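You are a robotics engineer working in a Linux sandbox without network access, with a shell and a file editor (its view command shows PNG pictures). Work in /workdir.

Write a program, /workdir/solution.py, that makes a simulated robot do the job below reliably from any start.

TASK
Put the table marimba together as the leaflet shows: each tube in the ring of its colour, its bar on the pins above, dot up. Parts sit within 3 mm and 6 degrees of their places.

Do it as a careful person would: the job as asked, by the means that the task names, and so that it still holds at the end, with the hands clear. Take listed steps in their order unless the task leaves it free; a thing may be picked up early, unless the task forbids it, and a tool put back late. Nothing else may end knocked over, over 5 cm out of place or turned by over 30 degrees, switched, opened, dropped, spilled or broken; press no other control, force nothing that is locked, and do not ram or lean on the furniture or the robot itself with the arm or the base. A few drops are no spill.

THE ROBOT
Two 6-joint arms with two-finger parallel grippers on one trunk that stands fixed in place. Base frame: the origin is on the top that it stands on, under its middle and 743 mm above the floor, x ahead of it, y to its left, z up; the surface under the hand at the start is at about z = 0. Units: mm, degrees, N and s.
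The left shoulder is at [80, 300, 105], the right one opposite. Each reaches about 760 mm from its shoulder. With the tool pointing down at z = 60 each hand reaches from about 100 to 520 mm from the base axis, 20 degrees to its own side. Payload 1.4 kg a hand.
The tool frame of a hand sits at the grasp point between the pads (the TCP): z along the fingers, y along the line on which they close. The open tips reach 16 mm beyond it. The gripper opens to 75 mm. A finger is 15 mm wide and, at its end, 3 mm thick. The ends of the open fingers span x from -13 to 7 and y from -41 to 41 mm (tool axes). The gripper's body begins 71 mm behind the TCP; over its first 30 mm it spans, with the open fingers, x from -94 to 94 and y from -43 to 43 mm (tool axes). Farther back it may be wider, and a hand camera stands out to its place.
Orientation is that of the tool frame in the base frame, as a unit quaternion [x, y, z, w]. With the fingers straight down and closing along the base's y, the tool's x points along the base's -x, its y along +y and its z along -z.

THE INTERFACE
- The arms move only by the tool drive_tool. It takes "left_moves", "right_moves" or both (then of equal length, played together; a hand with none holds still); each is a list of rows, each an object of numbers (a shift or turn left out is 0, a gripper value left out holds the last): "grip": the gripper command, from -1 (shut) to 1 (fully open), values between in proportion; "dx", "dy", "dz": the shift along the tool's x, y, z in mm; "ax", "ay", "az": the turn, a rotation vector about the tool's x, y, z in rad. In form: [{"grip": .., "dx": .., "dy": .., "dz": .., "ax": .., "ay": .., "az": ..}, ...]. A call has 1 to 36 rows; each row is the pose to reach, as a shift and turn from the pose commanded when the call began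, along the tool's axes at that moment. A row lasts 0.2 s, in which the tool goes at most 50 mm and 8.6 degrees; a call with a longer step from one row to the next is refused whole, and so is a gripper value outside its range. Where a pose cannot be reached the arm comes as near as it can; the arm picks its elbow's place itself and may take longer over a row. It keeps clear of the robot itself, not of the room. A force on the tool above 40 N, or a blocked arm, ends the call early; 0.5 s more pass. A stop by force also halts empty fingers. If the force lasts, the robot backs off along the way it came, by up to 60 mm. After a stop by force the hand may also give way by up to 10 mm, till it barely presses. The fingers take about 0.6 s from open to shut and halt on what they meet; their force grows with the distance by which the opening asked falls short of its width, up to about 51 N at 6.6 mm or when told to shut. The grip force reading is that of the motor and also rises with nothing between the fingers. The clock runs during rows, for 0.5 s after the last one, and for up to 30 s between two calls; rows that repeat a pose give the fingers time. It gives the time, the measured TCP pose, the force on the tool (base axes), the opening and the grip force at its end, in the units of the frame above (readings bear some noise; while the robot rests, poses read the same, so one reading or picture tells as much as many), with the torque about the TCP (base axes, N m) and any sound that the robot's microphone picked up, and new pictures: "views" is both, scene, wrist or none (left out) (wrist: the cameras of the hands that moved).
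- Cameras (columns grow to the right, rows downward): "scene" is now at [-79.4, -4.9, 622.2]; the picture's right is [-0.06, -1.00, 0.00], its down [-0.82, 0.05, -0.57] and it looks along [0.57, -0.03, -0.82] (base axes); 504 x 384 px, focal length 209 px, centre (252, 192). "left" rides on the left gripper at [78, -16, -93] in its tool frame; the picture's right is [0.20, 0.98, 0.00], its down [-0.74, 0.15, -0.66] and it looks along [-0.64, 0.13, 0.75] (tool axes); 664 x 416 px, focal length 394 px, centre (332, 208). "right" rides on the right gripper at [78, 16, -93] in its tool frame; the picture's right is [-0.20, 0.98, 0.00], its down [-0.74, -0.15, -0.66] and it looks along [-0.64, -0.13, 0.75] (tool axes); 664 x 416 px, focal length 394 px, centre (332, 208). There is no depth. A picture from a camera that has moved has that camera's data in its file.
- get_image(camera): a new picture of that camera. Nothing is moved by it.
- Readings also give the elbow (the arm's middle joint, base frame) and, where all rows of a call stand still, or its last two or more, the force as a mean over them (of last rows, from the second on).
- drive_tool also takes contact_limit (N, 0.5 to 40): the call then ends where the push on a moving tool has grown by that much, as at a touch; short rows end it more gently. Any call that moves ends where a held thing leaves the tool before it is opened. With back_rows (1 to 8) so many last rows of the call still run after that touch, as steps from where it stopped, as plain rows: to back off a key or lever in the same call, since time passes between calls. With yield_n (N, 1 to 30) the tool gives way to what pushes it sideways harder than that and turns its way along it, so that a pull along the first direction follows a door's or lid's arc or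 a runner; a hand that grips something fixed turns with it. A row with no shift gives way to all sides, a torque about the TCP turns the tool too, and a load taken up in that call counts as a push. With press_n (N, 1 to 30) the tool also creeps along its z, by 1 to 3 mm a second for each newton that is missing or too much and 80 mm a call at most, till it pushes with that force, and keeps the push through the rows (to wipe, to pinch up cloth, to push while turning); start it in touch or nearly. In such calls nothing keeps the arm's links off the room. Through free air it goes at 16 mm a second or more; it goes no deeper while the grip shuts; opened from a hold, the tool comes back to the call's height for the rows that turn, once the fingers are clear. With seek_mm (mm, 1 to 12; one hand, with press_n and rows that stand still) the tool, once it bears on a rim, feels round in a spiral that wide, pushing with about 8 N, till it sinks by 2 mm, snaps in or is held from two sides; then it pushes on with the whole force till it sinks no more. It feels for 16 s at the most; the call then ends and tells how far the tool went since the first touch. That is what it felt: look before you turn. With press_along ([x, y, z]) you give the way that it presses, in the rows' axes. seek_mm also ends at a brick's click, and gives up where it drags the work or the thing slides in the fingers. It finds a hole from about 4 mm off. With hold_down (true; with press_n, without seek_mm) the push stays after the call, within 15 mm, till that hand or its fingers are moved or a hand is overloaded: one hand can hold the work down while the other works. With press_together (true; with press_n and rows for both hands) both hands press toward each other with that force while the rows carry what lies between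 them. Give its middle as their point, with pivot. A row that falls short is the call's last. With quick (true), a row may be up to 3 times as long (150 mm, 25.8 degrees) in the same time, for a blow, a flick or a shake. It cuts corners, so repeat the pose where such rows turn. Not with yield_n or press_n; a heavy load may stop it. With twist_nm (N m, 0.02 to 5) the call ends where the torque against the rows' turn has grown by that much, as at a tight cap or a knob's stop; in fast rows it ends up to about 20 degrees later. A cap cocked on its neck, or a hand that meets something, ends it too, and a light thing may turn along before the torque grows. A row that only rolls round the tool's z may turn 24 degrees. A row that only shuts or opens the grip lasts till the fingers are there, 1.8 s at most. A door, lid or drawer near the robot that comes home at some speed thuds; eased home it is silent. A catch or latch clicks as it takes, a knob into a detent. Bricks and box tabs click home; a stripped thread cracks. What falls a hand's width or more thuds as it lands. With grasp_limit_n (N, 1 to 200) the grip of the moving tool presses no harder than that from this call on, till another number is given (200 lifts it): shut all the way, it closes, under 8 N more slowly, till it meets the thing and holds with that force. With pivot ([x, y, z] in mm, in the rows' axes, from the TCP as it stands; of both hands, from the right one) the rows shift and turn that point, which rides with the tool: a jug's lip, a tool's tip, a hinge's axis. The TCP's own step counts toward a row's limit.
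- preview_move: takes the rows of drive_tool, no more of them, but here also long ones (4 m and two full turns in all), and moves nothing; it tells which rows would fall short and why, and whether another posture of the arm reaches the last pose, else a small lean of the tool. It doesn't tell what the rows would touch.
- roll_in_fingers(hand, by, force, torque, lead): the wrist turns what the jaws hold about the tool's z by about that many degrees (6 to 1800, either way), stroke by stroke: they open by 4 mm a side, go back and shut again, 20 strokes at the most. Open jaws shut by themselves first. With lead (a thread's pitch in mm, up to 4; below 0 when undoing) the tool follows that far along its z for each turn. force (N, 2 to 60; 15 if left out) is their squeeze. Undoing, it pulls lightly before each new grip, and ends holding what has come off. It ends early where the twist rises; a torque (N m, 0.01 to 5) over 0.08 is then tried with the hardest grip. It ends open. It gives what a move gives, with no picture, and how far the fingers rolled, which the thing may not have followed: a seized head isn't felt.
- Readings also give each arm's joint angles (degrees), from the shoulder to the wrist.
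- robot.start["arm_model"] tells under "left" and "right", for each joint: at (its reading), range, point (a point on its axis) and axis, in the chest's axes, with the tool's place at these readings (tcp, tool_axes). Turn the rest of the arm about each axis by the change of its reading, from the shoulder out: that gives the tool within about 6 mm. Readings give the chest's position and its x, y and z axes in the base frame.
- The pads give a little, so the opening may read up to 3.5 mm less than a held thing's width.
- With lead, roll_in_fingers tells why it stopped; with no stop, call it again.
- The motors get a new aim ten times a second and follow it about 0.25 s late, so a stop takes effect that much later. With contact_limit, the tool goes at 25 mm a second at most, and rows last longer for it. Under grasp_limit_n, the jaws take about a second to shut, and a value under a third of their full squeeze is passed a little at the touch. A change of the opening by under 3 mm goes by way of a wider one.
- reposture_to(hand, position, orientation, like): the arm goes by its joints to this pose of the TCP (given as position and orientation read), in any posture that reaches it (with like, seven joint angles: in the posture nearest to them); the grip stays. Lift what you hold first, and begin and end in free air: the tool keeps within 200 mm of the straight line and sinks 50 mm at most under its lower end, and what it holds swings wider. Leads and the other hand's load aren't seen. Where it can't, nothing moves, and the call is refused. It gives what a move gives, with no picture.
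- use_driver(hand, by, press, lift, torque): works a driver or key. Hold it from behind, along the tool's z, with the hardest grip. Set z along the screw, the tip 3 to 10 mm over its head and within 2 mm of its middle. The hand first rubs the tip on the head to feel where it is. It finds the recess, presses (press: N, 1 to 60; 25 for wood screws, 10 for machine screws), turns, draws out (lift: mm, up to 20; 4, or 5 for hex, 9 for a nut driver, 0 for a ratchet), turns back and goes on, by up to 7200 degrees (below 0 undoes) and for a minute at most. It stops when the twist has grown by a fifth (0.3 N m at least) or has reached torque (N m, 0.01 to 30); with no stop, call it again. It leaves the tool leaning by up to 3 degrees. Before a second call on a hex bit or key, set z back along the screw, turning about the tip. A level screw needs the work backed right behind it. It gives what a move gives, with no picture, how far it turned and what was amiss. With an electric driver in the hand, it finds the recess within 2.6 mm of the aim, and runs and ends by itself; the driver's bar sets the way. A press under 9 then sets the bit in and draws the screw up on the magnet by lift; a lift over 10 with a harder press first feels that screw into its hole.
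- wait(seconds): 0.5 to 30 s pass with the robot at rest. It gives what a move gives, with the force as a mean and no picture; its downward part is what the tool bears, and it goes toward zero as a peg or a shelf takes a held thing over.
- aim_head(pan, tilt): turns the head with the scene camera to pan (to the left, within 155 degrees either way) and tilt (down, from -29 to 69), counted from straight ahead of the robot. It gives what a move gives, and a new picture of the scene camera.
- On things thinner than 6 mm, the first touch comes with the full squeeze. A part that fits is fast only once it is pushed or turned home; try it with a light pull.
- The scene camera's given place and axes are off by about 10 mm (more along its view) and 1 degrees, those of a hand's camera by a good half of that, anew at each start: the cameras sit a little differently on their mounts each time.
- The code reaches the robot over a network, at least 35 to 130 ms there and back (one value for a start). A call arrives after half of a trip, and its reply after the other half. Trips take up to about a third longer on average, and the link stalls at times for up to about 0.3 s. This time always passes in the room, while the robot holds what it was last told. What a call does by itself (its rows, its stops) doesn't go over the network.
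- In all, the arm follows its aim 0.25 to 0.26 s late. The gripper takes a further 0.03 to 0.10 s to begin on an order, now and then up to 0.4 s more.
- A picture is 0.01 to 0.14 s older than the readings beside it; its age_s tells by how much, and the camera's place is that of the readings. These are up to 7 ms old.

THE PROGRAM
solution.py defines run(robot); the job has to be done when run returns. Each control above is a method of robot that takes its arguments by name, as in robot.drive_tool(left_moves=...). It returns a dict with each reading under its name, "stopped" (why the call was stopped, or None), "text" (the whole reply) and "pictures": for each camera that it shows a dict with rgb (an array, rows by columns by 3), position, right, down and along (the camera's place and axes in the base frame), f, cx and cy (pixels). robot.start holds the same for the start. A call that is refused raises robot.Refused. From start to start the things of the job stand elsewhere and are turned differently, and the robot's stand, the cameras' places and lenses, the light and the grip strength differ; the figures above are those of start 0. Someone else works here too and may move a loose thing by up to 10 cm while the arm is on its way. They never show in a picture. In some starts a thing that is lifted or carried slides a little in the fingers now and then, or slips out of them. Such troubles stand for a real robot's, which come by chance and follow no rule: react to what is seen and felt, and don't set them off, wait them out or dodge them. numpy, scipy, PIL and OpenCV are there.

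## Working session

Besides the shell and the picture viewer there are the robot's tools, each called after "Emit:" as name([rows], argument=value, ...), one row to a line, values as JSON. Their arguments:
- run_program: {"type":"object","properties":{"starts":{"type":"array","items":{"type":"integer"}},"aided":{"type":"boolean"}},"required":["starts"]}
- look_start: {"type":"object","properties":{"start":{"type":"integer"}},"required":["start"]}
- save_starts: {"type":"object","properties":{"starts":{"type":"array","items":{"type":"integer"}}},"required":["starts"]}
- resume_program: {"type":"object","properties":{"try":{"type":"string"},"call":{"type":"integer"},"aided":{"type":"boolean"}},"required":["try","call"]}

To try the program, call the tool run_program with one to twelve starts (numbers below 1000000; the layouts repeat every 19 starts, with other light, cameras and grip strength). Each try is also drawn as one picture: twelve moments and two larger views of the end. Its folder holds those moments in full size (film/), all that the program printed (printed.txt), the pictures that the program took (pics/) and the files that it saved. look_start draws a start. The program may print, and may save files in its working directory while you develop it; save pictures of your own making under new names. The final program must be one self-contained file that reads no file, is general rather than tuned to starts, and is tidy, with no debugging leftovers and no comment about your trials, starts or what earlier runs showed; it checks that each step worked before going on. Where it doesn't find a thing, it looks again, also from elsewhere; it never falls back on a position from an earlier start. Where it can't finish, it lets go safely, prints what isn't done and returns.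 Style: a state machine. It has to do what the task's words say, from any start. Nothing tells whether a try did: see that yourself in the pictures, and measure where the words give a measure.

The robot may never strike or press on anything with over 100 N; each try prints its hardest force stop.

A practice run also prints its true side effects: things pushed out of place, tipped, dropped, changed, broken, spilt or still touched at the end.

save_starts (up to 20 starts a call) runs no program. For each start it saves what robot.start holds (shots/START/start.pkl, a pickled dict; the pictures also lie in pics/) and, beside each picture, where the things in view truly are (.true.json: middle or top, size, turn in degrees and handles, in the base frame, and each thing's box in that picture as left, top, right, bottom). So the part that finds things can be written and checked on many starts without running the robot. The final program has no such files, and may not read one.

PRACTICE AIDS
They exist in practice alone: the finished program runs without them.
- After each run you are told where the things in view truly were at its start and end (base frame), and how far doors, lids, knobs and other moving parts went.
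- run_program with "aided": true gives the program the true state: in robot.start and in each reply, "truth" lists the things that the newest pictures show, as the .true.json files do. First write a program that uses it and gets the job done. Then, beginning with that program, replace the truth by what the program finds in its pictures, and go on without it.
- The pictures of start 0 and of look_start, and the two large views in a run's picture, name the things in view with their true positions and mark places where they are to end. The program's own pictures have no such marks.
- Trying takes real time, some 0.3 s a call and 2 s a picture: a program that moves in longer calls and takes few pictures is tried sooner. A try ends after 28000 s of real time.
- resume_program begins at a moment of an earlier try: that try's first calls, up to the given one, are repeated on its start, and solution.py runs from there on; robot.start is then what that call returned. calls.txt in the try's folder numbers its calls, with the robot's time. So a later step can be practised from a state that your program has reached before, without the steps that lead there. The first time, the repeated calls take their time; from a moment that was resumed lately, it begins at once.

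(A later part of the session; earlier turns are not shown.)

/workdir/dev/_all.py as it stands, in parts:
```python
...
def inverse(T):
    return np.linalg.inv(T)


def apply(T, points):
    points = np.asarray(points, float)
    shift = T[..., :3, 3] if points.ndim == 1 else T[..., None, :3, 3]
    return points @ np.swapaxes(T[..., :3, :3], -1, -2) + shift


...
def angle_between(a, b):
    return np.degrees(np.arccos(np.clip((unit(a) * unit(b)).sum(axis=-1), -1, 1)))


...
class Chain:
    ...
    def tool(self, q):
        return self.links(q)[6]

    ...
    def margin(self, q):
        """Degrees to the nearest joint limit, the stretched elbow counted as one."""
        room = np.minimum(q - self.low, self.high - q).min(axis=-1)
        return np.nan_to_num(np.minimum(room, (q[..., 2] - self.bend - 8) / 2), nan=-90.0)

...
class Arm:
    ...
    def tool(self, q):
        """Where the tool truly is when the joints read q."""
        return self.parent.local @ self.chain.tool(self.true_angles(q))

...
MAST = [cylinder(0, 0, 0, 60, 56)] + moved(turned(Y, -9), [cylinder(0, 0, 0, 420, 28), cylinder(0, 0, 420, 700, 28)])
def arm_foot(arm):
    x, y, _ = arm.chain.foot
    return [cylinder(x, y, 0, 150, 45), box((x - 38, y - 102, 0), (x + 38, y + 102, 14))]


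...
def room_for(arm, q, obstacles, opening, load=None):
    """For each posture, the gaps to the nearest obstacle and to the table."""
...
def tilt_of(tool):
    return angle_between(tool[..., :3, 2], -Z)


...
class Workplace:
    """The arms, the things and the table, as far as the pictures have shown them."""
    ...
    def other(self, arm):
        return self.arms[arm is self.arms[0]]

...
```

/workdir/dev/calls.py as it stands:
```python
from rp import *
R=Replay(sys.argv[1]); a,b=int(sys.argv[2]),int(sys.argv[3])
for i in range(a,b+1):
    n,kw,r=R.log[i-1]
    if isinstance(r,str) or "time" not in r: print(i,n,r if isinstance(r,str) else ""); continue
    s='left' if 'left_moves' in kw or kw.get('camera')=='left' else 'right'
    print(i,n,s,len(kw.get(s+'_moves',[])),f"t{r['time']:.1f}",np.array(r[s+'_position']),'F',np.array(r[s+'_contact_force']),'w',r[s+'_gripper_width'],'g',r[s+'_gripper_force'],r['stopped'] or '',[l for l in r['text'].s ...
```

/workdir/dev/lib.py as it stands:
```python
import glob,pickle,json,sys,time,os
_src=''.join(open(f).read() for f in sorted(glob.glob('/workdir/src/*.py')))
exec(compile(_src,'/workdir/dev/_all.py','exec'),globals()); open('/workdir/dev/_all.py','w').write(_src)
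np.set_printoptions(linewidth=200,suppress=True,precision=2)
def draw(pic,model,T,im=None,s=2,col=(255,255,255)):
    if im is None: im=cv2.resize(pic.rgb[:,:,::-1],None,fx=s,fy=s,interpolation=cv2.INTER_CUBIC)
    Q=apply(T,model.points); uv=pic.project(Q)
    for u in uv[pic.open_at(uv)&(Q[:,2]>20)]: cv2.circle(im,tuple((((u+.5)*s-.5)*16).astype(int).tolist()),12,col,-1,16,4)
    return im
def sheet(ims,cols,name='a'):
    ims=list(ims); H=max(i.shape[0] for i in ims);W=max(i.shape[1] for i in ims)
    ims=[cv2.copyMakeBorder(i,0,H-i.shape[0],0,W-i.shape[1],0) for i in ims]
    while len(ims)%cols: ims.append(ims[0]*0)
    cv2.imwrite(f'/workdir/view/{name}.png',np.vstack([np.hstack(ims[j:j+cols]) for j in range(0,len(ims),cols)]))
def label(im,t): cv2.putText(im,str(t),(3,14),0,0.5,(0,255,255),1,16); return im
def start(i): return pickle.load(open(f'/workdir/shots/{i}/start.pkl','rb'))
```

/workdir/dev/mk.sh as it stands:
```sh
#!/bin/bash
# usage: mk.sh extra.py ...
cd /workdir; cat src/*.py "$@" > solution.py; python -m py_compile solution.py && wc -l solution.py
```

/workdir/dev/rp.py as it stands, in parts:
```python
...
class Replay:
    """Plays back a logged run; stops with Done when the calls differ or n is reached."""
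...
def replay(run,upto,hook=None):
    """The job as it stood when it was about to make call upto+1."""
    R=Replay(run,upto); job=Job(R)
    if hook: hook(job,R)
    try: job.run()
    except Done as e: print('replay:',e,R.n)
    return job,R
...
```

```bash
cd /workdir; cat /tmp/pl1.txt; cat runs/020_start9/trace.txt | cut -c1-170
```

```text
0: reach inf DRAG 8.0 right n8 yaw-6 r1.9 (15s) [yellow bar 6] 20~10>R8/p30 R6/p20 R5/p15 L7/p25 R4/p15 R5/p20 R8/p15 R4/p15 R4/p15 R8/p10 36s
1: reach 9.6 DRAG 8.0 right n8 yaw28 r1.9 (5s) L9/p25 L8/p30 L5/p15 L4/p15 R5/p20 R18/p40 L4/p15 L3/p15 L6/p10 L3/p15 13s
2: reach 1.9 L6/p20 R7/p25 L6/p20 L7/p25 R4/p15 L4/p15 L11/p20 R5/p20 R9/p15 inf~5>R4/p15 17s
3: reach 1.9 L7/p25 R6/p25 L5/p15 L4/p15 L5/p20 R10/p20 L5/p15 L4/p15 inf~4>L3/p10 L3/p10 17s
4: reach inf DRAG 8.4 right n11 yaw0 r1.9 (18s) [blue bar 4] R11/p30 R6/p20 L8/p30 L6/p25 R4/p15 R7/p25 R7/p25 R4/p15 R4/p15 R4/p15 33s
5: reach 1.9 L6/p20 L5/p20 L5/p15 L6/p25 R5/p20 L17/p35 L7/p15 L15/p30 L5/p20 L4/p15 6s
6: reach 2.8 L13/p30 R8/p30 L5/p20 L5/p15 R5/p15 R15/p40 L6/p15 R5/p25 R4/p20 L3/p15 6s
7: reach 1.8 L13/p35 ? L5/p20 ? R7/p25 R7/p15 L16/p40 R4/p20 R8/p20 L4/p10 5s
8: reach inf DRAG 12.0 left n9 yaw6 r2.8 (13s) [orange tube 6] [green bar 6] L6/p20 L5/p20 L6/p15 L5/p20 L7/p20 L3/p15 L4/p15 L4/p20 L4/p15 L7/p25 30s
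9: reach 1.9 ? L6/p20 L5/p15 ? R5/p20 R6/p25 L4/p15 R4/p20 R4/p15 L3/p15 3s
10: reach 3.0 L9/p25 L15/p45 L5/p15 L4/p15 L5/p20 L11/p35 L7/p25 R9/p40 L9/p15 L4/p15 7s
11: reach 1.6 ? R11/p35 L9/p15 L7/p15 R4/p15 L16/p30 L3/p15 L3/p15 R13/p35 L5/p20 5s
12: reach 2.4 L6/p25 L5/p20 L6/p15 L9/p15 L10/p30 R5/p25 L5/p15 R18/p40 L7/p25 L8/p20 5s
13: reach 1.9 L5/p20 R5/p20 L5/p15 L5/p20 ? R3/p15 L3/p15 R3/p15 R4/p20 L6/p15 3s
14: reach inf DRAG 7.8 right n8 yaw6 r1.9 (14s) [yellow bar 5] ? R6/p20 L6/p25 L6/p20 R4/p15 R5/p20 R5/p20 L5/p25 R3/p15 L4/p20 24s
15: reach 1.6 L6/p20 R5/p20 L5/p20 L7/p25 R5/p15 R3/p15 L8/p25 R3/p10 R4/p10 inf~11>R6/p15 8s
16: reach inf DRAG 10.9 left n14 yaw-9 r1.8 (9s) [red tube 6] [orange bar 6] L5/p20 R5/p20 L5/p15 L5/p15 R7/p25 R4/p15 L3/p15 R4/p15 L6/p20 L5/p15 19s
17: reach 1.9 26~20>L8/p25 L6/p20 L6/p25 L4/p15 L7/p20 L5/p20 L8/p20 L3/p15 L3/p15 L3/p15 9s
18: reach 3.7 L6/p20 R5/p20 L5/p20 L6/p25 R7/p25 R3/p15 L4/p15 R4/p20 R5/p25 L10/p35 3s
[0 0s] wake
[2 9s] survey
     [3 10s] FOUND frame q 0.72 s 117 err [-2.2 -8.9 -0. ] yaw 0.1
[3 10s] calibrate
     [4 17s] track frame True q 0.93 s 431 err [-3.4 -2.2 -0. ] yaw 0.4
     [4 17s] FOUND red bar q 0.99 s 52 err [-0.3 -2.8 -0.5] yaw 0.3
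     [4 17s] FOUND orange bar q 0.80 s 22 err [  58.2 -436.8   -0.5] yaw -3.6
     [5 22s] track frame True q 0.91 s 579 err [-4.1 -1.4  0. ] yaw 0.2
     [7 34s] track frame True q 0.94 s 495 err [-3.  -2.2  0. ] yaw 0.3
     [9 48s] track frame True q 0.85 s 428 err [ 1.9 -3.3  0. ] yaw 0.6
     [10 57s] track frame True q 0.91 s 479 err [ 4.   0.4 -0. ] yaw 0.6
     [10 57s] FOUND orange tube q 1.00 s 64 err [ 6.4 -1.5  0. ]
     [10 57s] FOUND blue bar q 0.92 s 35 err [ 1.7  2.3 -0.5] yaw 0.2
     [11 66s] track frame True q 0.94 s 426 err [ 4.2  0.6 -0.1] yaw 0.6
[11 66s] survey
     [13 73s] track frame True q 0.72 s 117 err [ 4.   0.5 -0.1] yaw 0.6
[13 73s] choose
[13 73s] search
     [14 79s] track frame None  err [ 4.   0.5 -0.1] yaw 0.6
     [14 79s] FOUND yellow bar q 0.98 s 122 err [ 6.5 -3.  -0.5] yaw 0.5
     [14 79s] FOUND green bar q 0.91 s 89 err [ 6.7 -4.3 -0.4] yaw 0.6
     [15 85s] track frame True q 0.81 s 176 err [ 3.4 -0.3 -0.1] yaw 0.5
     [15 85s] track blue bar True q 1.00 s 61 err [ 1.3  1.4 -0.5] yaw 0.1
     [15 85s] FOUND red tube q 1.00 s 61 err [0.3 0.8 0. ]
     [15 85s] FOUND green tube q 1.00 s 45 err [ 0.2  1.8 -0. ]
     [17 95s] track frame None  err [ 3.  -0.1 -0.2] yaw 0.5
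     [18 98s] track frame None  err [ 3.  -0.1 -0.2] yaw 0.5
     [19 105s] track frame None  err [ 3.  -0.1 -0.2] yaw 0.5
     [19 105s] FOUND blue tube q 0.91 s 63 err [ 7. -3.  0.]
     [21 113s] track frame None  err [ 3.  -0.3 -0.2] yaw 0.5
     [22 121s] track frame True q 0.95 s 158 err [ 2.8 -0.3 -0.2] yaw 0.5
     [23 129s] track frame True q 0.64 s 167 err [ 2.9 -0.  -0.2] yaw 0.6
     [24 138s] track frame True q 0.88 s 486 err [ 2.5 -0.  -0.2] yaw 0.6
     [25 142s] track frame True q 0.89 s 263 err [ 2.5  0.3 -0.2] yaw 0.6
     [25 142s] track orange tube True q 1.00 s 73 err [ 4.6 -1.5  0.1]
     [26 151s] track frame None  err [ 2.6  0.3 -0.3] yaw 0.5
     [26 151s] track green tube True q 0.85 s 42 err [-1.   3.3 -0. ]
     [26 151s] FOUND yellow tube q 0.96 s 75 err [-2.8  2.2 -0.5]
[26 151s] choose
[26 151s] survey
     [28 159s] track frame True q 0.71 s 116 err [ 2.4  0.4 -0.2] yaw 0.6
[28 159s] choose
[28 159s] fetch red tube left cost 13.8 pitch 15 spot [270. -90.]
     [29 170s] track frame None  err [ 2.4  0.4 -0.2] yaw 0.6
     [29 170s] track red tube True q 1.00 s 88 err [-1.   1.5  0.1]
     [29 170s] track yellow tube True q 0.88 s 53 err [-3.3  2.1 -0.5]
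     [29 170s] track green tube True q 1.00 s 73 err [-1.5  3.2 -0. ]
     [30 174s] track red tube True q 0.99 s 110 err [-0.9  1.6  0. ]
     [32 176s] track red tube True q 0.99 s 134 err [-1.1  1.8  0. ]
[36 183s] set_down
     [37 183s] track red tube True q 0.98 s 135 err [-1.2  1.6 -0.7]
!! [38 192s] set_down: the left arm was stopped: stopped in row 33 (left hand): the held thing left the tool; the commanded pose is now the measured one
[38 192s] recover
[39 194s] survey
     [41 201s] track frame True q 0.71 s 115 err [ 2.3  0.8 -0.3] yaw 0.6
[41 201s] choose
[41 201s] search
     [43 212s] track frame True q 0.67 s 72 err [ 2.2  0.4 -0.2] yaw 0.5
     [43 212s] track orange tube True q 1.00 s 60 err [ 3.  -1.   0.1]
     [43 212s] FOUND red tube q 0.99 s 64 err [ 3.8 -1.3 -0.1]
[43 212s] choose
[43 212s] survey
     [46 224s] track frame True q 0.70 s 115 err [ 2.1  0.4 -0.3] yaw 0.5
[46 224s] choose
[46 224s] fetch red tube right cost 18.1 pitch 50 spot [ 300. -100.]
     [47 235s] track frame True q 0.76 s 233 err [ 2.1  0.1 -0.3] yaw 0.5
     [47 235s] track red tube True q 0.97 s 87 err [ 4.  -1.2  0.1]
     [47 235s] track orange tube True q 1.00 s 94 err [ 3.4 -0.8  0.3]
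     [48 239s] track red tube True q 0.98 s 106 err [ 4.  -1.2  0.2]
     [53 244s] track red tube True q 0.99 s 109 err [ 4.1 -1.4  0.2]
!! [54 245s] fetch: the fingers do not get around the red tube
[54 245s] recover
[54 245s] survey
     [56 248s] track frame True q 0.71 s 116 err [ 2.   0.  -0.4] yaw 0.5
[56 248s] choose
[56 248s] survey
     [58 257s] track frame True q 0.71 s 116 err [ 1.9  0.  -0.4] yaw 0.5
[58 257s] choose
[58 257s] survey
     [60 262s] track frame True q 0.71 s 116 err [ 1.9  0.  -0.4] yaw 0.5
[60 262s] choose
[60 262s] fetch red tube right cost 26.1 pitch 50 spot [ 300. -100.]
     [61 281s] track frame False  err [ 1.9  0.  -0.4] yaw 0.5
!! [61 281s] fetch: the frame is not where it was
[61 281s] recover
[63 286s] survey
     [66 296s] FOUND frame q 0.71 s 116 err [ 1.7 -0.1 -0. ] yaw 0.5
[66 296s] choose
[66 296s] fetch red tube right cost 26.1 pitch 50 spot [ 300. -100.]
     [67 311s] track frame True q 0.69 s 216 err [ 2.4 -0.3 -0.2] yaw 0.5
     [67 311s] track red tube True q 0.97 s 71 err [ 4.6 -1.5  0.4]
     [67 311s] track orange tube True q 1.00 s 81 err [ 3.9 -1.6  0.4]
     [67 311s] track green bar False  err [ 5.5 -0.9 -0.5] yaw 0.4
[67 311s] choose
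[67 311s] survey
     [69 318s] track frame True q 0.70 s 115 err [ 1.4 -0.5 -0.3] yaw 0.5
[69 318s] choose
[69 318s] search
     [70 325s] track frame None  err [ 1.4 -0.5 -0.3] yaw 0.5
     [70 325s] FOUND green bar q 0.97 s 117 err [ 5.2 -2.9 -0.4] yaw 0.1
[70 325s] choose
[70 325s] survey
     [72 332s] track frame True q 0.70 s 115 err [ 1.4 -0.5 -0.3] yaw 0.5
[72 332s] choose
[72 332s] fetch red tube right cost 26.2 pitch 50 spot [ 300. -100.]
     [73 347s] track frame True q 0.73 s 207 err [ 1.6 -0.5 -0.4] yaw 0.5
     [73 347s] track red tube True q 0.94 s 79 err [ 4.2 -1.7  0.4]
     [73 347s] track orange tube True q 1.00 s 88 err [ 3.  -1.7  0.4]
     [74 351s] track red tube True q 0.98 s 105 err [ 3.5 -2.   0.4]
     [79 355s] track red tube True q 0.98 s 106 err [ 3.5 -2.   0.4]
!! [80 356s] fetch: the fingers do not get around the red tube
[80 356s] recover
!! [81 358s] recover: a pose is out of reach
[81 358s] recover
[81 358s] survey
     [83 365s] track frame True q 0.70 s 115 err [ 1.  -0.8 -0.4] yaw 0.4
[83 365s] choose
[83 365s] survey
     [85 369s] track frame True q 0.70 s 114 err [ 1.  -0.8 -0.4] yaw 0.4
[85 369s] choose
[85 369s] fetch red tube left cost 27.1 pitch 90 spot [ 262. -102.]
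     [86 387s] track frame None  err [ 1.  -0.8 -0.4] yaw 0.4
     [87 390s] track red tube True q 0.98 s 37 err [ 3.5 -2.   0.4]
     [89 391s] track red tube True q 0.94 s 35 err [ 5.8 -0.1  0.4]
[94 400s] set_down
     [95 400s] track red tube True q 0.89 s 42 err [8.  1.6 1.2]
!! [95 400s] set_down: there is no place to put the red tube down
[95 400s] recover
[95 400s] set_down
     [95 400s] track red tube True q 0.89 s 42 err [8.  1.6 1.1]
!! [95 400s] set_down: there is no place to put the red tube down
[95 400s] recover
[95 400s] set_down
     [95 400s] track red tube True q 0.89 s 42 err [8.  1.6 1.1]
!! [95 400s] giving up: there is no place to put the red tube down
[95 400s] recover
[95 400s] set_down
     [95 400s] track red tube True q 0.89 s 42 err [8.  1.6 1.1]
!! [95 400s] giving up: there is no place to put the red tube down
[95 400s] recover
[95 400s] set_down
     [95 400s] track red tube True q 0.89 s 42 err [8.  1.6 1.1]
!! [95 400s] giving up: there is no place to put the red tube down
!! [95 400s] Not in place: red tube, orange tube, yellow tube, green tube, blue tube, red bar, orange bar, yellow bar, green bar, blue bar
```

View /workdir/runs/020_start9/film.png

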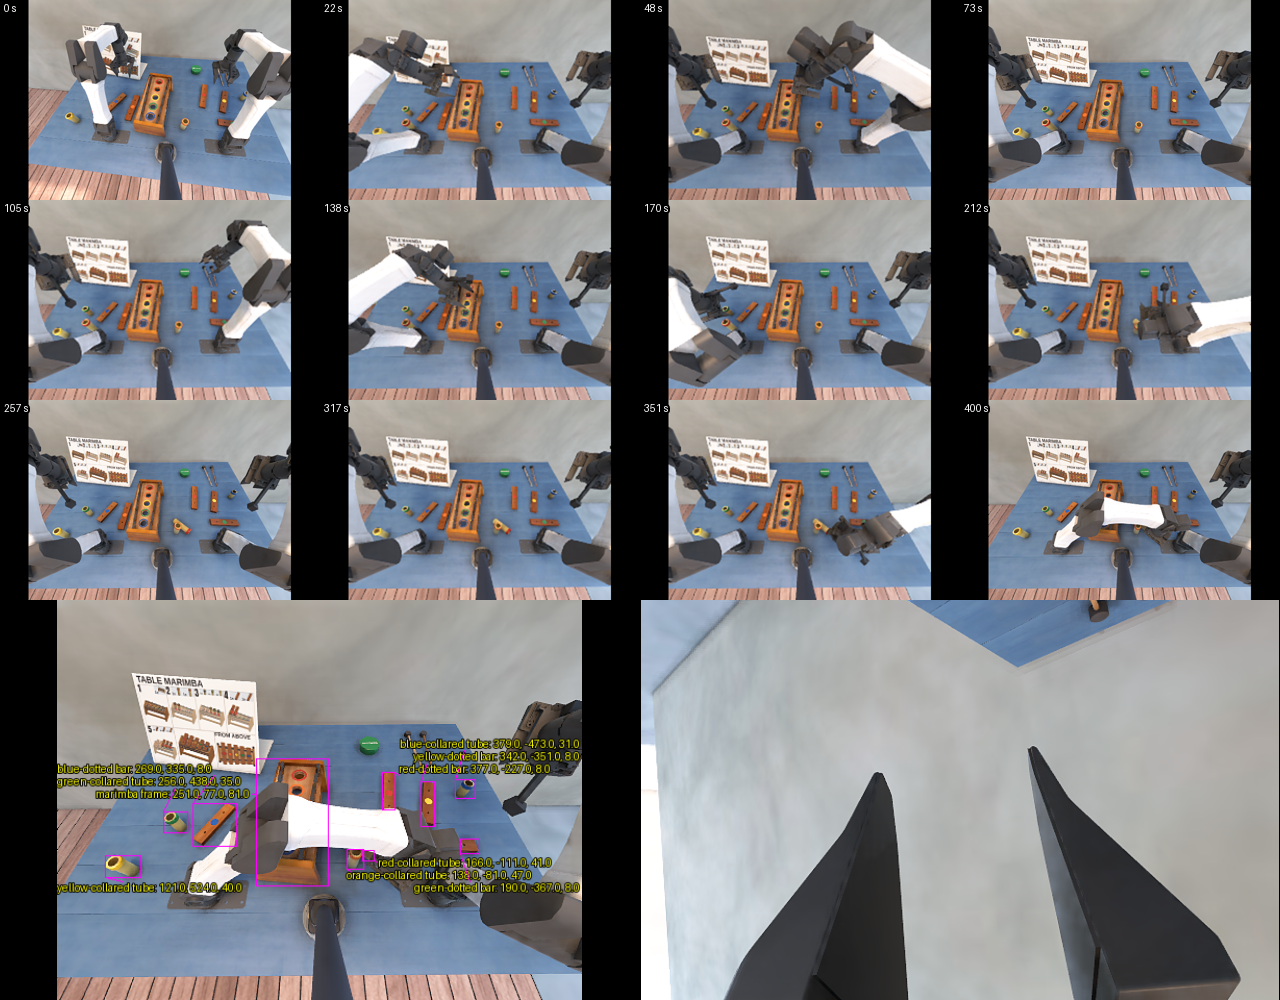

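```bash
cd /workdir; grep -v "track frame" runs/020_start3/trace.txt | cut -c1-150 | head -90; cd dev; python calls.py 020_start9 30 56
```

```text
[0 0s] wake
[2 9s] survey
     [3 11s] FOUND frame q 0.73 s 127 err [3.3 2.4 0. ] yaw -0.4
[3 11s] calibrate
     [4 17s] FOUND orange tube q 0.93 s 46 err [-0.3  2.2 -0. ]
     [4 17s] FOUND green bar q 1.00 s 36 err [ 1.4  0.7 -0.5] yaw 0.6
     [5 23s] track orange tube True q 1.00 s 56 err [-2.9  1.2 -0. ]
     [7 34s] track orange tube True q 0.97 s 46 err [-2.2 -0.2  0. ]
     [7 34s] FOUND red bar q 0.92 s 29 err [-2.4 -0.5 -0.5] yaw 0.4
     [9 48s] track orange tube True q 1.00 s 53 err [-2.8 -0.5  0.1]
     [10 56s] FOUND yellow bar q 1.00 s 48 err [-2.4  1.3 -0.5] yaw 0.5
[12 69s] survey
[14 79s] choose
[14 79s] search
     [15 84s] FOUND yellow tube q 0.88 s 54 err [-3.5  6.2 -0.5]
     [15 84s] FOUND blue bar q 1.00 s 90 err [-3.3  6.3 -0.5] yaw -0.2
     [16 92s] track yellow bar True q 1.00 s 65 err [-3.5  1.9 -0.5] yaw 0.6
     [18 109s] FOUND red tube q 1.00 s 69 err [-6.   6.3  0. ]
     [18 109s] FOUND green tube q 1.00 s 45 err [-4.9  5.8  0. ]
     [18 109s] FOUND orange bar q 1.00 s 87 err [-4.2  6.5 -0.5] yaw -0.1
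     [24 144s] track orange tube True q 1.00 s 69 err [-3.5  1.5  0.2]
     [24 144s] track red bar True q 0.96 s 110 err [-3.3  1.6 -0.5] yaw 0.1
     [24 144s] FOUND blue tube q 1.00 s 90 err [-3.6  1.5  0.1]
[24 144s] choose
[24 144s] fetch red tube left cost 7.2 pitch 25 seat
     [26 156s] track red tube True q 1.00 s 99 err [-6.5  6.   0. ]
     [27 159s] track red tube True q 1.00 s 115 err [-6.1  6.  -0. ]
     [29 160s] track red tube True q 1.00 s 149 err [-5.7  5.9 -0.1]
[33 167s] seat
!! [34 172s] seat: the left arm was stopped: stopped in row 19 (left hand): the held thing left the tool; the commanded pose is now the measured one
[34 172s] recover
[35 174s] survey
[37 177s] choose
[37 177s] search
     [38 184s] track yellow tube True q 0.99 s 71 err [-4.1  5.8 -0.5]
     [38 184s] track blue bar True q 0.99 s 89 err [-4.5  5.8 -0.5] yaw 0.2
     [38 184s] FOUND red tube q 1.00 s 63 err [-4.5  6.5 -0.1]
[38 184s] choose
[38 184s] survey
[40 192s] choose
[40 192s] fetch yellow tube left cost 5.1 pitch 5 spot [110.  90.]
     [41 206s] track red tube True q 0.89 s 76 err [-3.3  3.7 -0.1]
     [41 206s] track yellow tube True q 0.99 s 72 err [-3.8  3.6 -0.5]
     [41 206s] track blue bar True q 1.00 s 65 err [-4.   4.2 -0.6] yaw 0.0
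     [42 209s] track yellow tube True q 0.99 s 98 err [-3.6  4.3 -0.4]
     [44 211s] track yellow tube True q 0.99 s 124 err [-4.3  4.  -0.4]
[49 219s] set_down
     [50 219s] track yellow tube True q 0.84 s 105 err [-4.1  4.7  0.1]
     [52 234s] track yellow tube True q 0.96 s 120 err [-4.1  5.8  0.7]
     [57 242s] track yellow tube True q 0.99 s 107 err [-5.   6.1 -0.4]
[57 242s] choose
[57 242s] survey
[59 250s] choose
      cpu 18
[59 250s] fetch red tube left cost 20.9 pitch 75 spot [ 218. -209.]
     [60 274s] track red tube True q 1.00 s 25 err [-4.9  4.4 -0.1]
     [61 277s] track red tube True q 0.94 s 59 err [-5.4  4.8 -0.1]
     [63 279s] track red tube True q 1.00 s 77 err [-5.4  4.9 -0.1]
[67 285s] set_down
     [68 285s] track red tube True q 0.99 s 66 err [-6.1  6.1  1. ]
!! [69 290s] set_down: the left arm was stopped: stopped in row 10 (left hand): the held thing left the tool; the commanded pose is now the measured o
[69 290s] recover
[70 292s] survey
[72 297s] choose
[72 297s] search
     [74 309s] track yellow tube True q 1.00 s 60 err [-4.9  4.9 -0.3]
     [75 315s] track blue bar True q 0.75 s 37 err [-6.   5.8 -0.5] yaw 0.2
     [77 325s] track orange tube True q 1.00 s 58 err [-4.1  5.8  0.2]
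     [77 325s] track red bar True q 0.98 s 41 err [-3.4  5.1 -0.5] yaw 0.3
     [79 343s] track green tube True q 1.00 s 58 err [-5.9  6.1  0. ]
     [90 404s] track blue tube True q 1.00 s 70 err [-3.6  4.2  0.1]
     [90 404s] track red bar True q 0.95 s 90 err [-3.7  4.4 -0.5] yaw 0.3
     [90 404s] track green bar True q 0.70 s 60 err [-2.1  4.  -0.6] yaw 0.0
      cpu 19
!! [90 404s] search: not found: red tube
[90 404s] recover
[90 404s] survey
[92 412s] choose
[92 412s] search
     [95 434s] track blue bar True q 1.00 s 45 err [-6.2  5.6 -0.5] yaw 0.2
     [97 446s] track green tube True q 1.00 s 83 err [-6.4  5.5  0.1]
     [97 446s] track orange bar True q 0.97 s 117 err [-5.4  6.4 -0.6] yaw -0.0
     [99 460s] track orange tube True q 1.00 s 83 err [-4.2  5.6  0.3]
     [99 460s] track green bar True q 1.00 s 55 err [-2.7  4.1 -0.6] yaw -0.0
     [109 516s] track orange tube True q 1.00 s 70 err [-4.3  5.3  0.3]
     [109 516s] track red bar True q 0.67 s 86 err [-3.8  4.9 -0.5] yaw 0.2
      cpu 17
!! [111 532s] search: not found: red tube
[111 532s] recover
[111 532s] survey
30 drive_tool left 14 t174.0 [143.9 364.  172.2] F [ 0.   0.  -0.2] w 49.8 g 0.1  
31 drive_tool left 5 t175.8 [149.6 374.6 131.3] F [1.8 0.  1.1] w 49.8 g 0.1  
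32 get_image 
33 drive_tool left 5 t177.8 [153.  381.2 106.6] F [0.8 0.3 0.3] w 49.8 g 0.0  
34 drive_tool left 4 t179.2 [153.4 381.2 106.7] F [ 0.1 -0.4  1.2] w 49.8 g 0.1  
35 drive_tool left 5 t180.9 [154.  381.1 106.3] F [-0.3  0.   1.7] w 34.9 g 56.3  
36 drive_tool left 6 t182.7 [154.6 380.5 135. ] F [-0.6  0.8 -1. ] w 34.9 g 56.3  
37 get_image 
38 drive_tool left 33 t192.5 [257.5 -95.5 143.3] F [ 0.6 -0.2  0. ] w 0.1 g 43.0 stopped in row 33 (left hand): the held thing left the tool; the commanded pose is now the measured one ['heard: thud']
39 drive_tool left 5 t194.3 [257.4 -95.6 143.3] F [-0.4 -0.5 -0.2] w 32.0 g 0.1  
40 drive_tool left 24 t199.8 [247.6 387.4 279.5] F [ 0.4 -0.4  0.5] w 32.0 g 0.0  
41 aim_head right 0 t200.9 [ 244.4 -387.2  277.1] F [-0.5  0.3  0.5] w 74.9 g 0.1  
42 drive_tool right 36 t210.3 [ 241.1 -168.1  193.7] F [ 1.1 -0.7  0.5] w 74.9 g 0.1  
43 drive_tool right 6 t212.0 [ 216.1 -136.9  185.7] F [ 0.  -0.5  0.1] w 74.9 g 0.0  
44 drive_tool right 36 t221.0 [ 248.9 -371.7  264.9] F [-0.1  0.5 -1.2] w 74.9 g 0.0  
45 drive_tool right 5 t222.5 [ 245.1 -386.9  282.1] F [-0.1  1.  -0.7] w 74.9 g 0.0  
46 aim_head right 0 t223.6 [ 245.1 -386.9  282.2] F [ 0.3  0.9 -0.8] w 74.9 g 0.0  
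47 drive_tool right 22 t234.6 [  86.6 -104.   192. ] F [0.4 0.4 0.8] w 74.9 g 0.0  
48 drive_tool right 16 t239.2 [ 101.9 -182.1   75.3] F [ 1.4 -1.5 -0.1] w 50.1 g 0.0  
49 drive_tool right 7 t240.4 [ 104. -183.   73.] F [-1.1 -0.3  1. ] w 50.1 g 0.0  
50 drive_tool right 6 t241.6 [ 103.3 -184.1   75.1] F [-0.7  0.2  0.5] w 50.1 g 0.1  
51 drive_tool right 6 t242.8 [ 104.1 -183.1   78.2] F [-1.2  1.  -0.1] w 50.1 g 0.0  
52 drive_tool right 6 t243.9 [ 104.1 -185.7   79.6] F [-0.5  0.8 -0.4] w 50.1 g 0.0  
53 get_image 
54 drive_tool right 11 t245.2 [ 105.  -185.3   79.8] F [-1.3  0.7  0.1] w 50.1 g 0.1  
55 drive_tool right 28 t247.1 [  78.8 -178.   160.5] F [ 0.6  0.3 -1.2] w 50.1 g 0.0  
56 aim_head right 0 t248.1 [  78.8 -177.9  160.5] F [ 0.8  0.3 -0.6] w 50.1 g 0.0  
```

View /workdir/runs/020_start3/film.png

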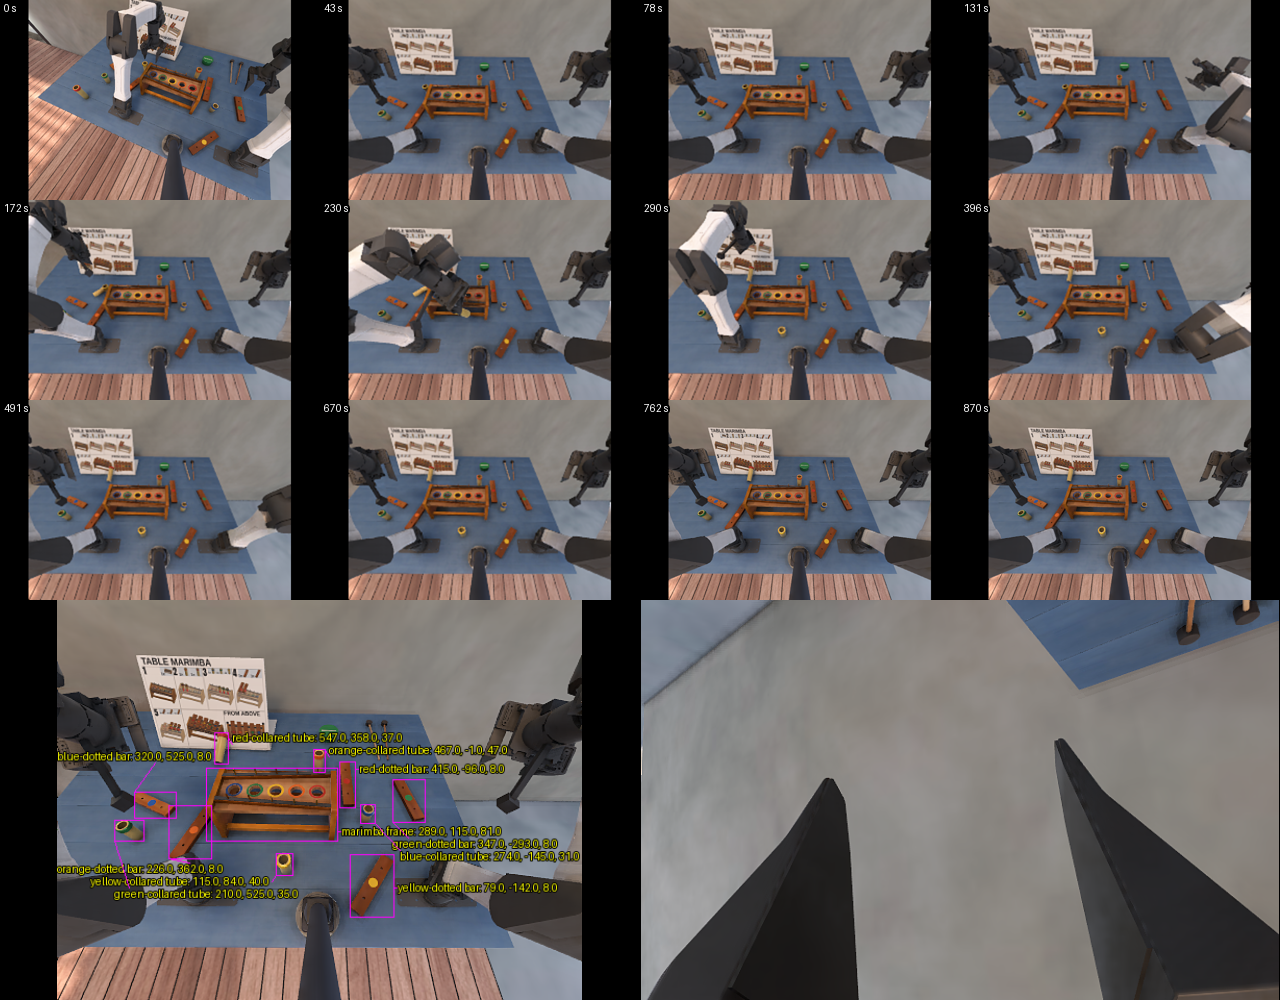

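```bash
cd /workdir/dev; python - <<'EOF'
from rp import *
R=Replay('020_start9')
for i in (48,49,54,80):
    print(i,R.log[i-1][2]['text'][:900]); print()
EOF
python calls.py 020_start3 32 35;python calls.py 020_start3 66 70; ls ../runs/020_start9/pics | head -80 | tr '\n' ' '
```

```text
48 time: 239.2
left_position: [247.2, 387.8, 278.3]
left_orientation: [-0.203, 0.918, 0.073, 0.332]
left_contact_force: [-0.3, 0.4, 0.1]
left_moment: [0.0, 0.03, 0.02]
left_gripper_width: 32.0
left_gripper_force: 0.1
left_joint angles: [-25.3, -29.7, 0.0, 95.1, 74.8, 89.8, -0.3]
left_elbow: [-43.4, 253.2, 335.3]
right_position: [101.9, -182.1, 75.3]
right_orientation: [-0.386, 0.871, 0.058, 0.299]
right_contact_force: [1.4, -1.5, -0.1]
right_moment: [0.04, 0.02, 0.02]
right_gripper_width: 50.1
right_gripper_force: 0.0
right_joint angles: [98.7, -49.5, 0.0, 146.5, 65.6, 121.3, 45.9]
right_elbow: [87.2, -478.2, 274.1]
right hand out of reach, approached as far as the arm can: row 14 (row 14: the arm would meet the robot's body; short by 9.0 mm and 5.0 degrees)
right joints allow a turn about the tool's z of: [10.0, 0.0]
chest position: [0.1, 0.0, 105.1]
chest axes: [[1.0, 0.0, 0.0], [0.0, 1.0

49 time: 240.4
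left_position: [247.2, 387.8, 278.2]
left_orientation: [-0.203, 0.918, 0.073, 0.332]
left_contact_force: [0.6, -1.0, 0.0]
left_moment: [-0.01, 0.0, 0.02]
left_gripper_width: 32.0
left_gripper_force: 0.1
left_joint angles: [-25.3, -29.7, 0.0, 95.1, 74.8, 89.8, -0.3]
left_elbow: [-43.4, 253.2, 335.3]
right_position: [104.0, -183.0, 73.0]
right_orientation: [-0.392, 0.869, 0.055, 0.298]
right_contact_force: [-1.1, -0.3, 1.0]
right_moment: [-0.04, -0.03, -0.03]
right_gripper_width: 50.1
right_gripper_force: 0.0
right_joint angles: [97.7, -49.7, 0.0, 147.0, 64.9, 121.0, 44.2]
right_elbow: [83.7, -479.8, 277.5]
right hand out of reach, approached as far as the arm can: row 2 (row 2: the arm would meet the robot's body; short by 11.0 mm and 1.0 degrees)
right joints allow a turn about the tool's z of: [10.0, 0.0]
chest position: [0.1, 0.0, 105.1]
chest axes: [[1.0, 0.0, 0.0], [0.0, 

54 time: 245.2
left_position: [247.2, 387.8, 278.2]
left_orientation: [-0.203, 0.918, 0.073, 0.332]
left_contact_force: [0.3, 0.0, 0.4]
left_moment: [-0.01, -0.02, -0.01]
left_gripper_width: 32.0
left_gripper_force: 0.0
left_joint angles: [-25.3, -29.7, 0.0, 95.1, 74.8, 89.8, -0.3]
left_elbow: [-43.4, 253.2, 335.3]
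right_position: [105.0, -185.3, 79.8]
right_orientation: [-0.384, 0.869, 0.065, 0.305]
right_contact_force: [-1.3, 0.7, 0.1]
right_moment: [0.0, -0.01, 0.03]
right_gripper_width: 50.1
right_gripper_force: 0.1
right_joint angles: [98.2, -51.7, 0.0, 146.2, 66.7, 121.7, 45.2]
right_elbow: [89.0, -485.8, 270.5]
right hand out of reach, approached as far as the arm can: row 2 (row 2: the arm would meet the robot's body; short by 8.0 mm and 1.0 degrees)
right joints allow a turn about the tool's z of: [20.0, 0.0]
chest position: [0.1, 0.0, 105.1]
chest axes: [[1.0, 0.0, 0.0], [0.0, 1.0

80 time: 356.0
left_position: [244.1, 386.1, 278.4]
left_orientation: [-0.203, 0.919, 0.074, 0.33]
left_contact_force: [0.4, -0.1, 0.1]
left_moment: [0.01, 0.04, 0.0]
left_gripper_width: 32.0
left_gripper_force: 0.1
left_joint angles: [-25.1, -30.1, 0.0, 95.0, 75.5, 89.9, -0.2]
left_elbow: [-42.4, 251.9, 333.6]
right_position: [104.5, -186.9, 81.4]
right_orientation: [-0.392, 0.868, 0.056, 0.301]
right_contact_force: [0.0, 0.7, -1.0]
right_moment: [-0.02, -0.01, 0.02]
right_gripper_width: 49.9
right_gripper_force: 0.0
right_joint angles: [98.2, -50.7, 0.0, 145.4, 67.6, 121.4, 44.6]
right_elbow: [86.0, -479.4, 272.9]
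right hand out of reach, approached as far as the arm can: row 1 (row 1: the arm would meet the robot's body; short by 3.0 mm and 1.0 degrees)
right joints allow a turn about the tool's z of: [20.0, 0.0]
chest position: [0.1, 0.0, 105.1]
chest axes: [[1.0, 0.0, 0.0], [0.0, 1.0, 

32 drive_tool left 5 t165.6 [ 54.3 581.5 108.6] F [ 0.4 -0.4  1.2] w 34.8 g 49.7  
33 drive_tool left 5 t167.2 [ 54.6 580.2 135.5] F [ 0.8 -0.6 -0.5] w 34.8 g 50.1  
34 drive_tool left 29 t172.0 [370.1 326.7 277.3] F [ 0.9 -0.1  0.4] w 0.0 g 28.3 stopped in row 19 (left hand): the held thing left the tool; the commanded pose is now the measured one ['heard: thud']
35 drive_tool left 5 t173.8 [369.6 326.9 276. ] F [-0.1  0.   0.5] w 31.8 g 0.0  
66 drive_tool left 5 t283.8 [435.6 357.9  21. ] F [ 1.1 -0.8  0.3] w 34.8 g 50.0  
67 drive_tool left 5 t285.4 [434.7 358.2  47.6] F [-0.4  0.4 -1.1] w 34.8 g 50.1  
68 get_image 
69 drive_tool left 36 t290.1 [498.6 334.4 239.8] F [0.6 0.5 0.8] w 0.0 g 38.5 stopped in row 10 (left hand): the held thing left the tool; the commanded pose is now the measured one 
70 drive_tool left 5 t291.9 [498.1 335.  239.6] F [-0.3  0.6  0.7] w 32.1 g 0.1  
000_left.json 000_left.png 000_right.json 000_right.png 000_scene.json 000_scene.png 004_scene.json 004_scene.png 005_left.json 005_left.png 007_left.json 007_left.png 011_left.json 011_left.png 014_right.json 014_right.png 016_right.json 016_right.png 018_right.json 018_right.png 022_scene.json 022_scene.png 023_right.json 023_right.png 025_right.json 025_right.png 029_right.json 029_right.png 030_right.json 030_right.png 031_right.json 031_right.png 034_left.json 034_left.png 036_left.json 036_left.png 038_left.json 038_left.png 040_left.json 040_left.png 042_left.json 042_left.png 043_left.json 043_left.png 046_scene.json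 046_scene.png 047_left.json 047_left.png 049_left.json 049_left.png 051_left.json 051_left.png 057_left.json 057_left.png 058_left.json 058_left.png 062_scene.json 062_scene.png 064_right.json 064_right.png 068_scene.json 068_scene.png 069_right.json 069_right.png 070_right.json 070_right.png 076_right.json 076_right.png 079_scene.json 079_scene.png 081_scene.json 081_scene.png 083_scene.json 083_scene.png 084_right.json 084_right.png 090_scene.json 090_scene.png 091_right.json 091_right.png 
```

```bash
cd /workdir/dev; cat > s1.py <<'EOF'
from rp import *
def hook(job,R):
    w=job.work; tl=w.track_load
    def t2(view,part):
        g=inverse(job.errand.grasp); r=tl(view,part)
        c=apply(part.local,(0,0,-7))-apply(g,(0,0,-7))
        print(R.n,part.name,r,'shift(tool)',c.round(1),'axis',angle_between(part.local[:3,2],g[:3,2]).round(1),flush=True); return r
    w.track_load=t2
replay(sys.argv[1],10**6,hook)
EOF
time python s1.py 020_start2 2>&1 | tail -60
```

```text
29 red tube True shift(tool) [ 0.9 -0.1 -0.5] axis 0.2
30 red tube True shift(tool) [ 0.8 -0.1 -0.6] axis 0.3
36 red tube True shift(tool) [ 0.8 -0.1 -0.6] axis 0.1
The red tube is in place.
56 orange tube True shift(tool) [-0.3 -0.2 -2.3] axis 1.3
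57 orange tube True shift(tool) [-0.2 -0.1 -2.4] axis 1.3
63 orange tube True shift(tool) [-0.2 -0.1 -2.5] axis 1.3
The orange tube is in place.
84 yellow tube True shift(tool) [ 3.  -0.2  7.3] axis 7.2
85 yellow tube True shift(tool) [ 3.  -0.2  7.3] axis 7.1
91 yellow tube True shift(tool) [ 3.  -0.2  7.3] axis 7.1
The yellow tube is in place.
110 green tube True shift(tool) [ 0.3 -0.2 -0.3] axis 0.8
111 green tube True shift(tool) [-0.  -0.2  0. ] axis 0.6
117 green tube True shift(tool) [ 0.  -0.2 -0. ] axis 0.8
The green tube is in place.
137 blue tube True shift(tool) [-0.9 -0.  -0.3] axis 0.2
138 blue tube True shift(tool) [-0.9  0.  -0.5] axis 0.1
144 blue tube True shift(tool) [-0.8  0.  -0.6] axis 0.1
The blue tube is in place.
160 red bar True shift(tool) [ 0.  -0.  -0.5] axis 0.2
161 red bar True shift(tool) [ 1.3 -0.1  4.2] axis 1.5
165 red bar True shift(tool) [ 1.4 -0.1  4.2] axis 1.5
The red bar is in place.
186 orange bar True shift(tool) [1.8 0.3 4.9] axis 8.1
187 orange bar True shift(tool) [2.  0.4 5.4] axis 7.8
192 orange bar True shift(tool) [2.  0.4 5.6] axis 7.5
The orange bar is in place.
212 yellow bar True shift(tool) [-1.4 -0.1  0.2] axis 0.2
213 yellow bar True shift(tool) [-1.6 -0.1  0.5] axis 0.2
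216 yellow bar True shift(tool) [-1.7 -0.1  0.5] axis 0.2
The yellow bar is in place.
233 green bar True shift(tool) [ 0.4 -0.1 -1.8] axis 0.5
234 green bar True shift(tool) [ 0.4 -0.1 -1.8] axis 0.6
240 green bar True shift(tool) [ 0.4 -0.1 -1.9] axis 0.6
The green bar is in place.
258 blue bar True shift(tool) [ 0.1 -0.1  0.4] axis 0.3
259 blue bar True shift(tool) [ 0.  -0.1  0.5] axis 0.3
276 blue bar True shift(tool) [ 0.2 -0.1 -1.3] axis 0.3
277 blue bar True shift(tool) [ 0.2 -0.1 -1.3] axis 0.3
281 blue bar True shift(tool) [ 0.3 -0.  -1.5] axis 0.3
The blue bar is in place.
inspect: the green bar does not seem to sit right
299 green bar True shift(tool) [ 0.3 -0.   1.3] axis 0.2
300 green bar True shift(tool) [ 0.3 -0.   1.3] axis 0.2
306 green bar True shift(tool) [ 0.3 -0.   1.3] axis 0.3
The green bar is in place.
The marimba is put together.
real	2m43.463s
user	2m42.046s
sys	0m1.129s
```

```bash
cd /workdir/dev; cat > e8.py <<'EOF'

def run(robot):
    import re
    w=Workplace(robot); rng=np.random.default_rng(1); out=[]
    for arm in w.arms:
        q=rng.uniform((-145,-85,20,-85,5,-115),(170,110,172,85,175,115),(60000,6))
        T=arm.chain.tool(q); q=q[(tilt_of(T)<75)&(T[:,2,3]>10)&(T[:,2,3]<330)&(T[:,0,3]>-60)&(np.abs(T[:,2,1])<0.4)&(arm.chain.margin(q)>1)]
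        g,h=room_for(arm,q,MAST+arm_foot(w.other(arm)),50); q=q[(g<12)&(h>0)][:220]
        for goal in q:
            path=arm.q+(goal-arm.q)*np.r_[np.linspace(0.05,0.6,12),np.linspace(0.62,1,24)][:,None]
            rows=[]
            for step in inverse(arm.chain.tool(arm.q))@arm.chain.tool(path):
                rows.append(dict(zip(("dx","dy","dz","ax","ay","az"),np.r_[step[:3,3],Rotation.from_matrix(step[:3,:3]).as_rotvec()].tolist())))
            try: r=robot.preview_move(**{arm.side+'_moves':rows})['text']
            except robot.Refused as e: r='REFUSED '+str(e)
            out.append((arm.side,path,r))
    _pk.dump(out,open('prev.pkl','wb')); print(len(out)); print(out[0][2][:700]); print(out[1][2][:700])
EOF
cd ..; dev/mk.sh dev/log.py dev/e8.py
```

```text
2177 solution.py
```

Emit:
run_program(starts=[13], aided=true)

```text
start 13: the program ran to its end; ended at 29 s after 440 calls; force stops 0; side effects: none; picture: runs/021_start13/film.png
truly, at the start (base frame, mm): marimba frame middle [247.0, 30.0, 81.0], turned -9.0 degrees; red-collared tube middle [365.0, 400.0, 53.0], turned 86.0 degrees; red-dotted bar middle [535.0, -109.0, 8.0], turned 115.0 degrees; orange-collared tube middle [425.0, -266.0, 47.0], turned -131.0 degrees; orange-dotted bar middle [330.0, 210.0, 8.0], turned -78.0 degrees; yellow-collared tube middle [220.0, 337.0, 40.0], turned -40.0 degrees; yellow-dotted bar middle [228.0, -559.0, 8.0], turned 59.0 degrees; green-collared tube middle [289.0, 336.0, 35.0], turned 23.0 degrees; green-dotted bar middle [239.0, -240.0, 8.0], turned -7.0 degrees; blue-dotted bar middle [240.0, 491.0, 8.0], turned -57.0 degrees; leaflet middle [602.0, 269.0, 133.0], turned -99.0 degrees; beeswax tin lid middle [660.0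, -240.0, 27.0], turned -90.0 degrees; beeswax tin middle [660.0, -240.0, 15.0], turned -90.0 degrees; marimba mallet middle [640.0, -420.0, 11.0], turned -86.0 degrees
truly, at the end (base frame, mm): marimba frame middle [247.0, 30.0, 81.0], turned -9.0 degrees; red-collared tube middle [365.0, 400.0, 53.0], turned 86.0 degrees; red-dotted bar middle [535.0, -109.0, 8.0], turned 115.0 degrees; orange-collared tube middle [425.0, -266.0, 47.0], turned -131.0 degrees; orange-dotted bar middle [330.0, 210.0, 8.0], turned -78.0 degrees; yellow-collared tube middle [220.0, 337.0, 40.0], turned -40.0 degrees; yellow-dotted bar middle [228.0, -559.0, 8.0], turned 59.0 degrees; green-collared tube middle [289.0, 336.0, 35.0], turned 23.0 degrees; green-dotted bar middle [239.0, -240.0, 8.0], turned -7.0 degrees; blue-dotted bar middle [240.0, 491.0, 8.0], turned -57.0 degrees; leaflet middle [602.0, 269.0, 133.0], turned -99.0 degrees; beeswax tin lid middle [660.0, -240.0, 27.0], turned -90.0 degrees; beeswax tin middle [660.0, -240.0, 15.0], turned -90.0 degrees; marimba mallet middle [640.0, -420.0, 11.0], turned -86.0 degrees
440
left hand would fall short: row 22, 23, 24, 25, 26, 27, 28, 29, 30, 31, 32, 33, 34, 35, 36 (row 22: the arm would meet the robot's body; short by 3.0 mm and 1.0 degrees; no clear posture reaches the last pose from here)
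left hand would fall short: row 36 (row 36: the arm would meet the robot's body; short by 6.0 mm and 1.0 degrees; no clear posture reaches the last pose from here; it does with the tool turned by [7.0, 13.0, 0.0] degrees about the base axes)
```

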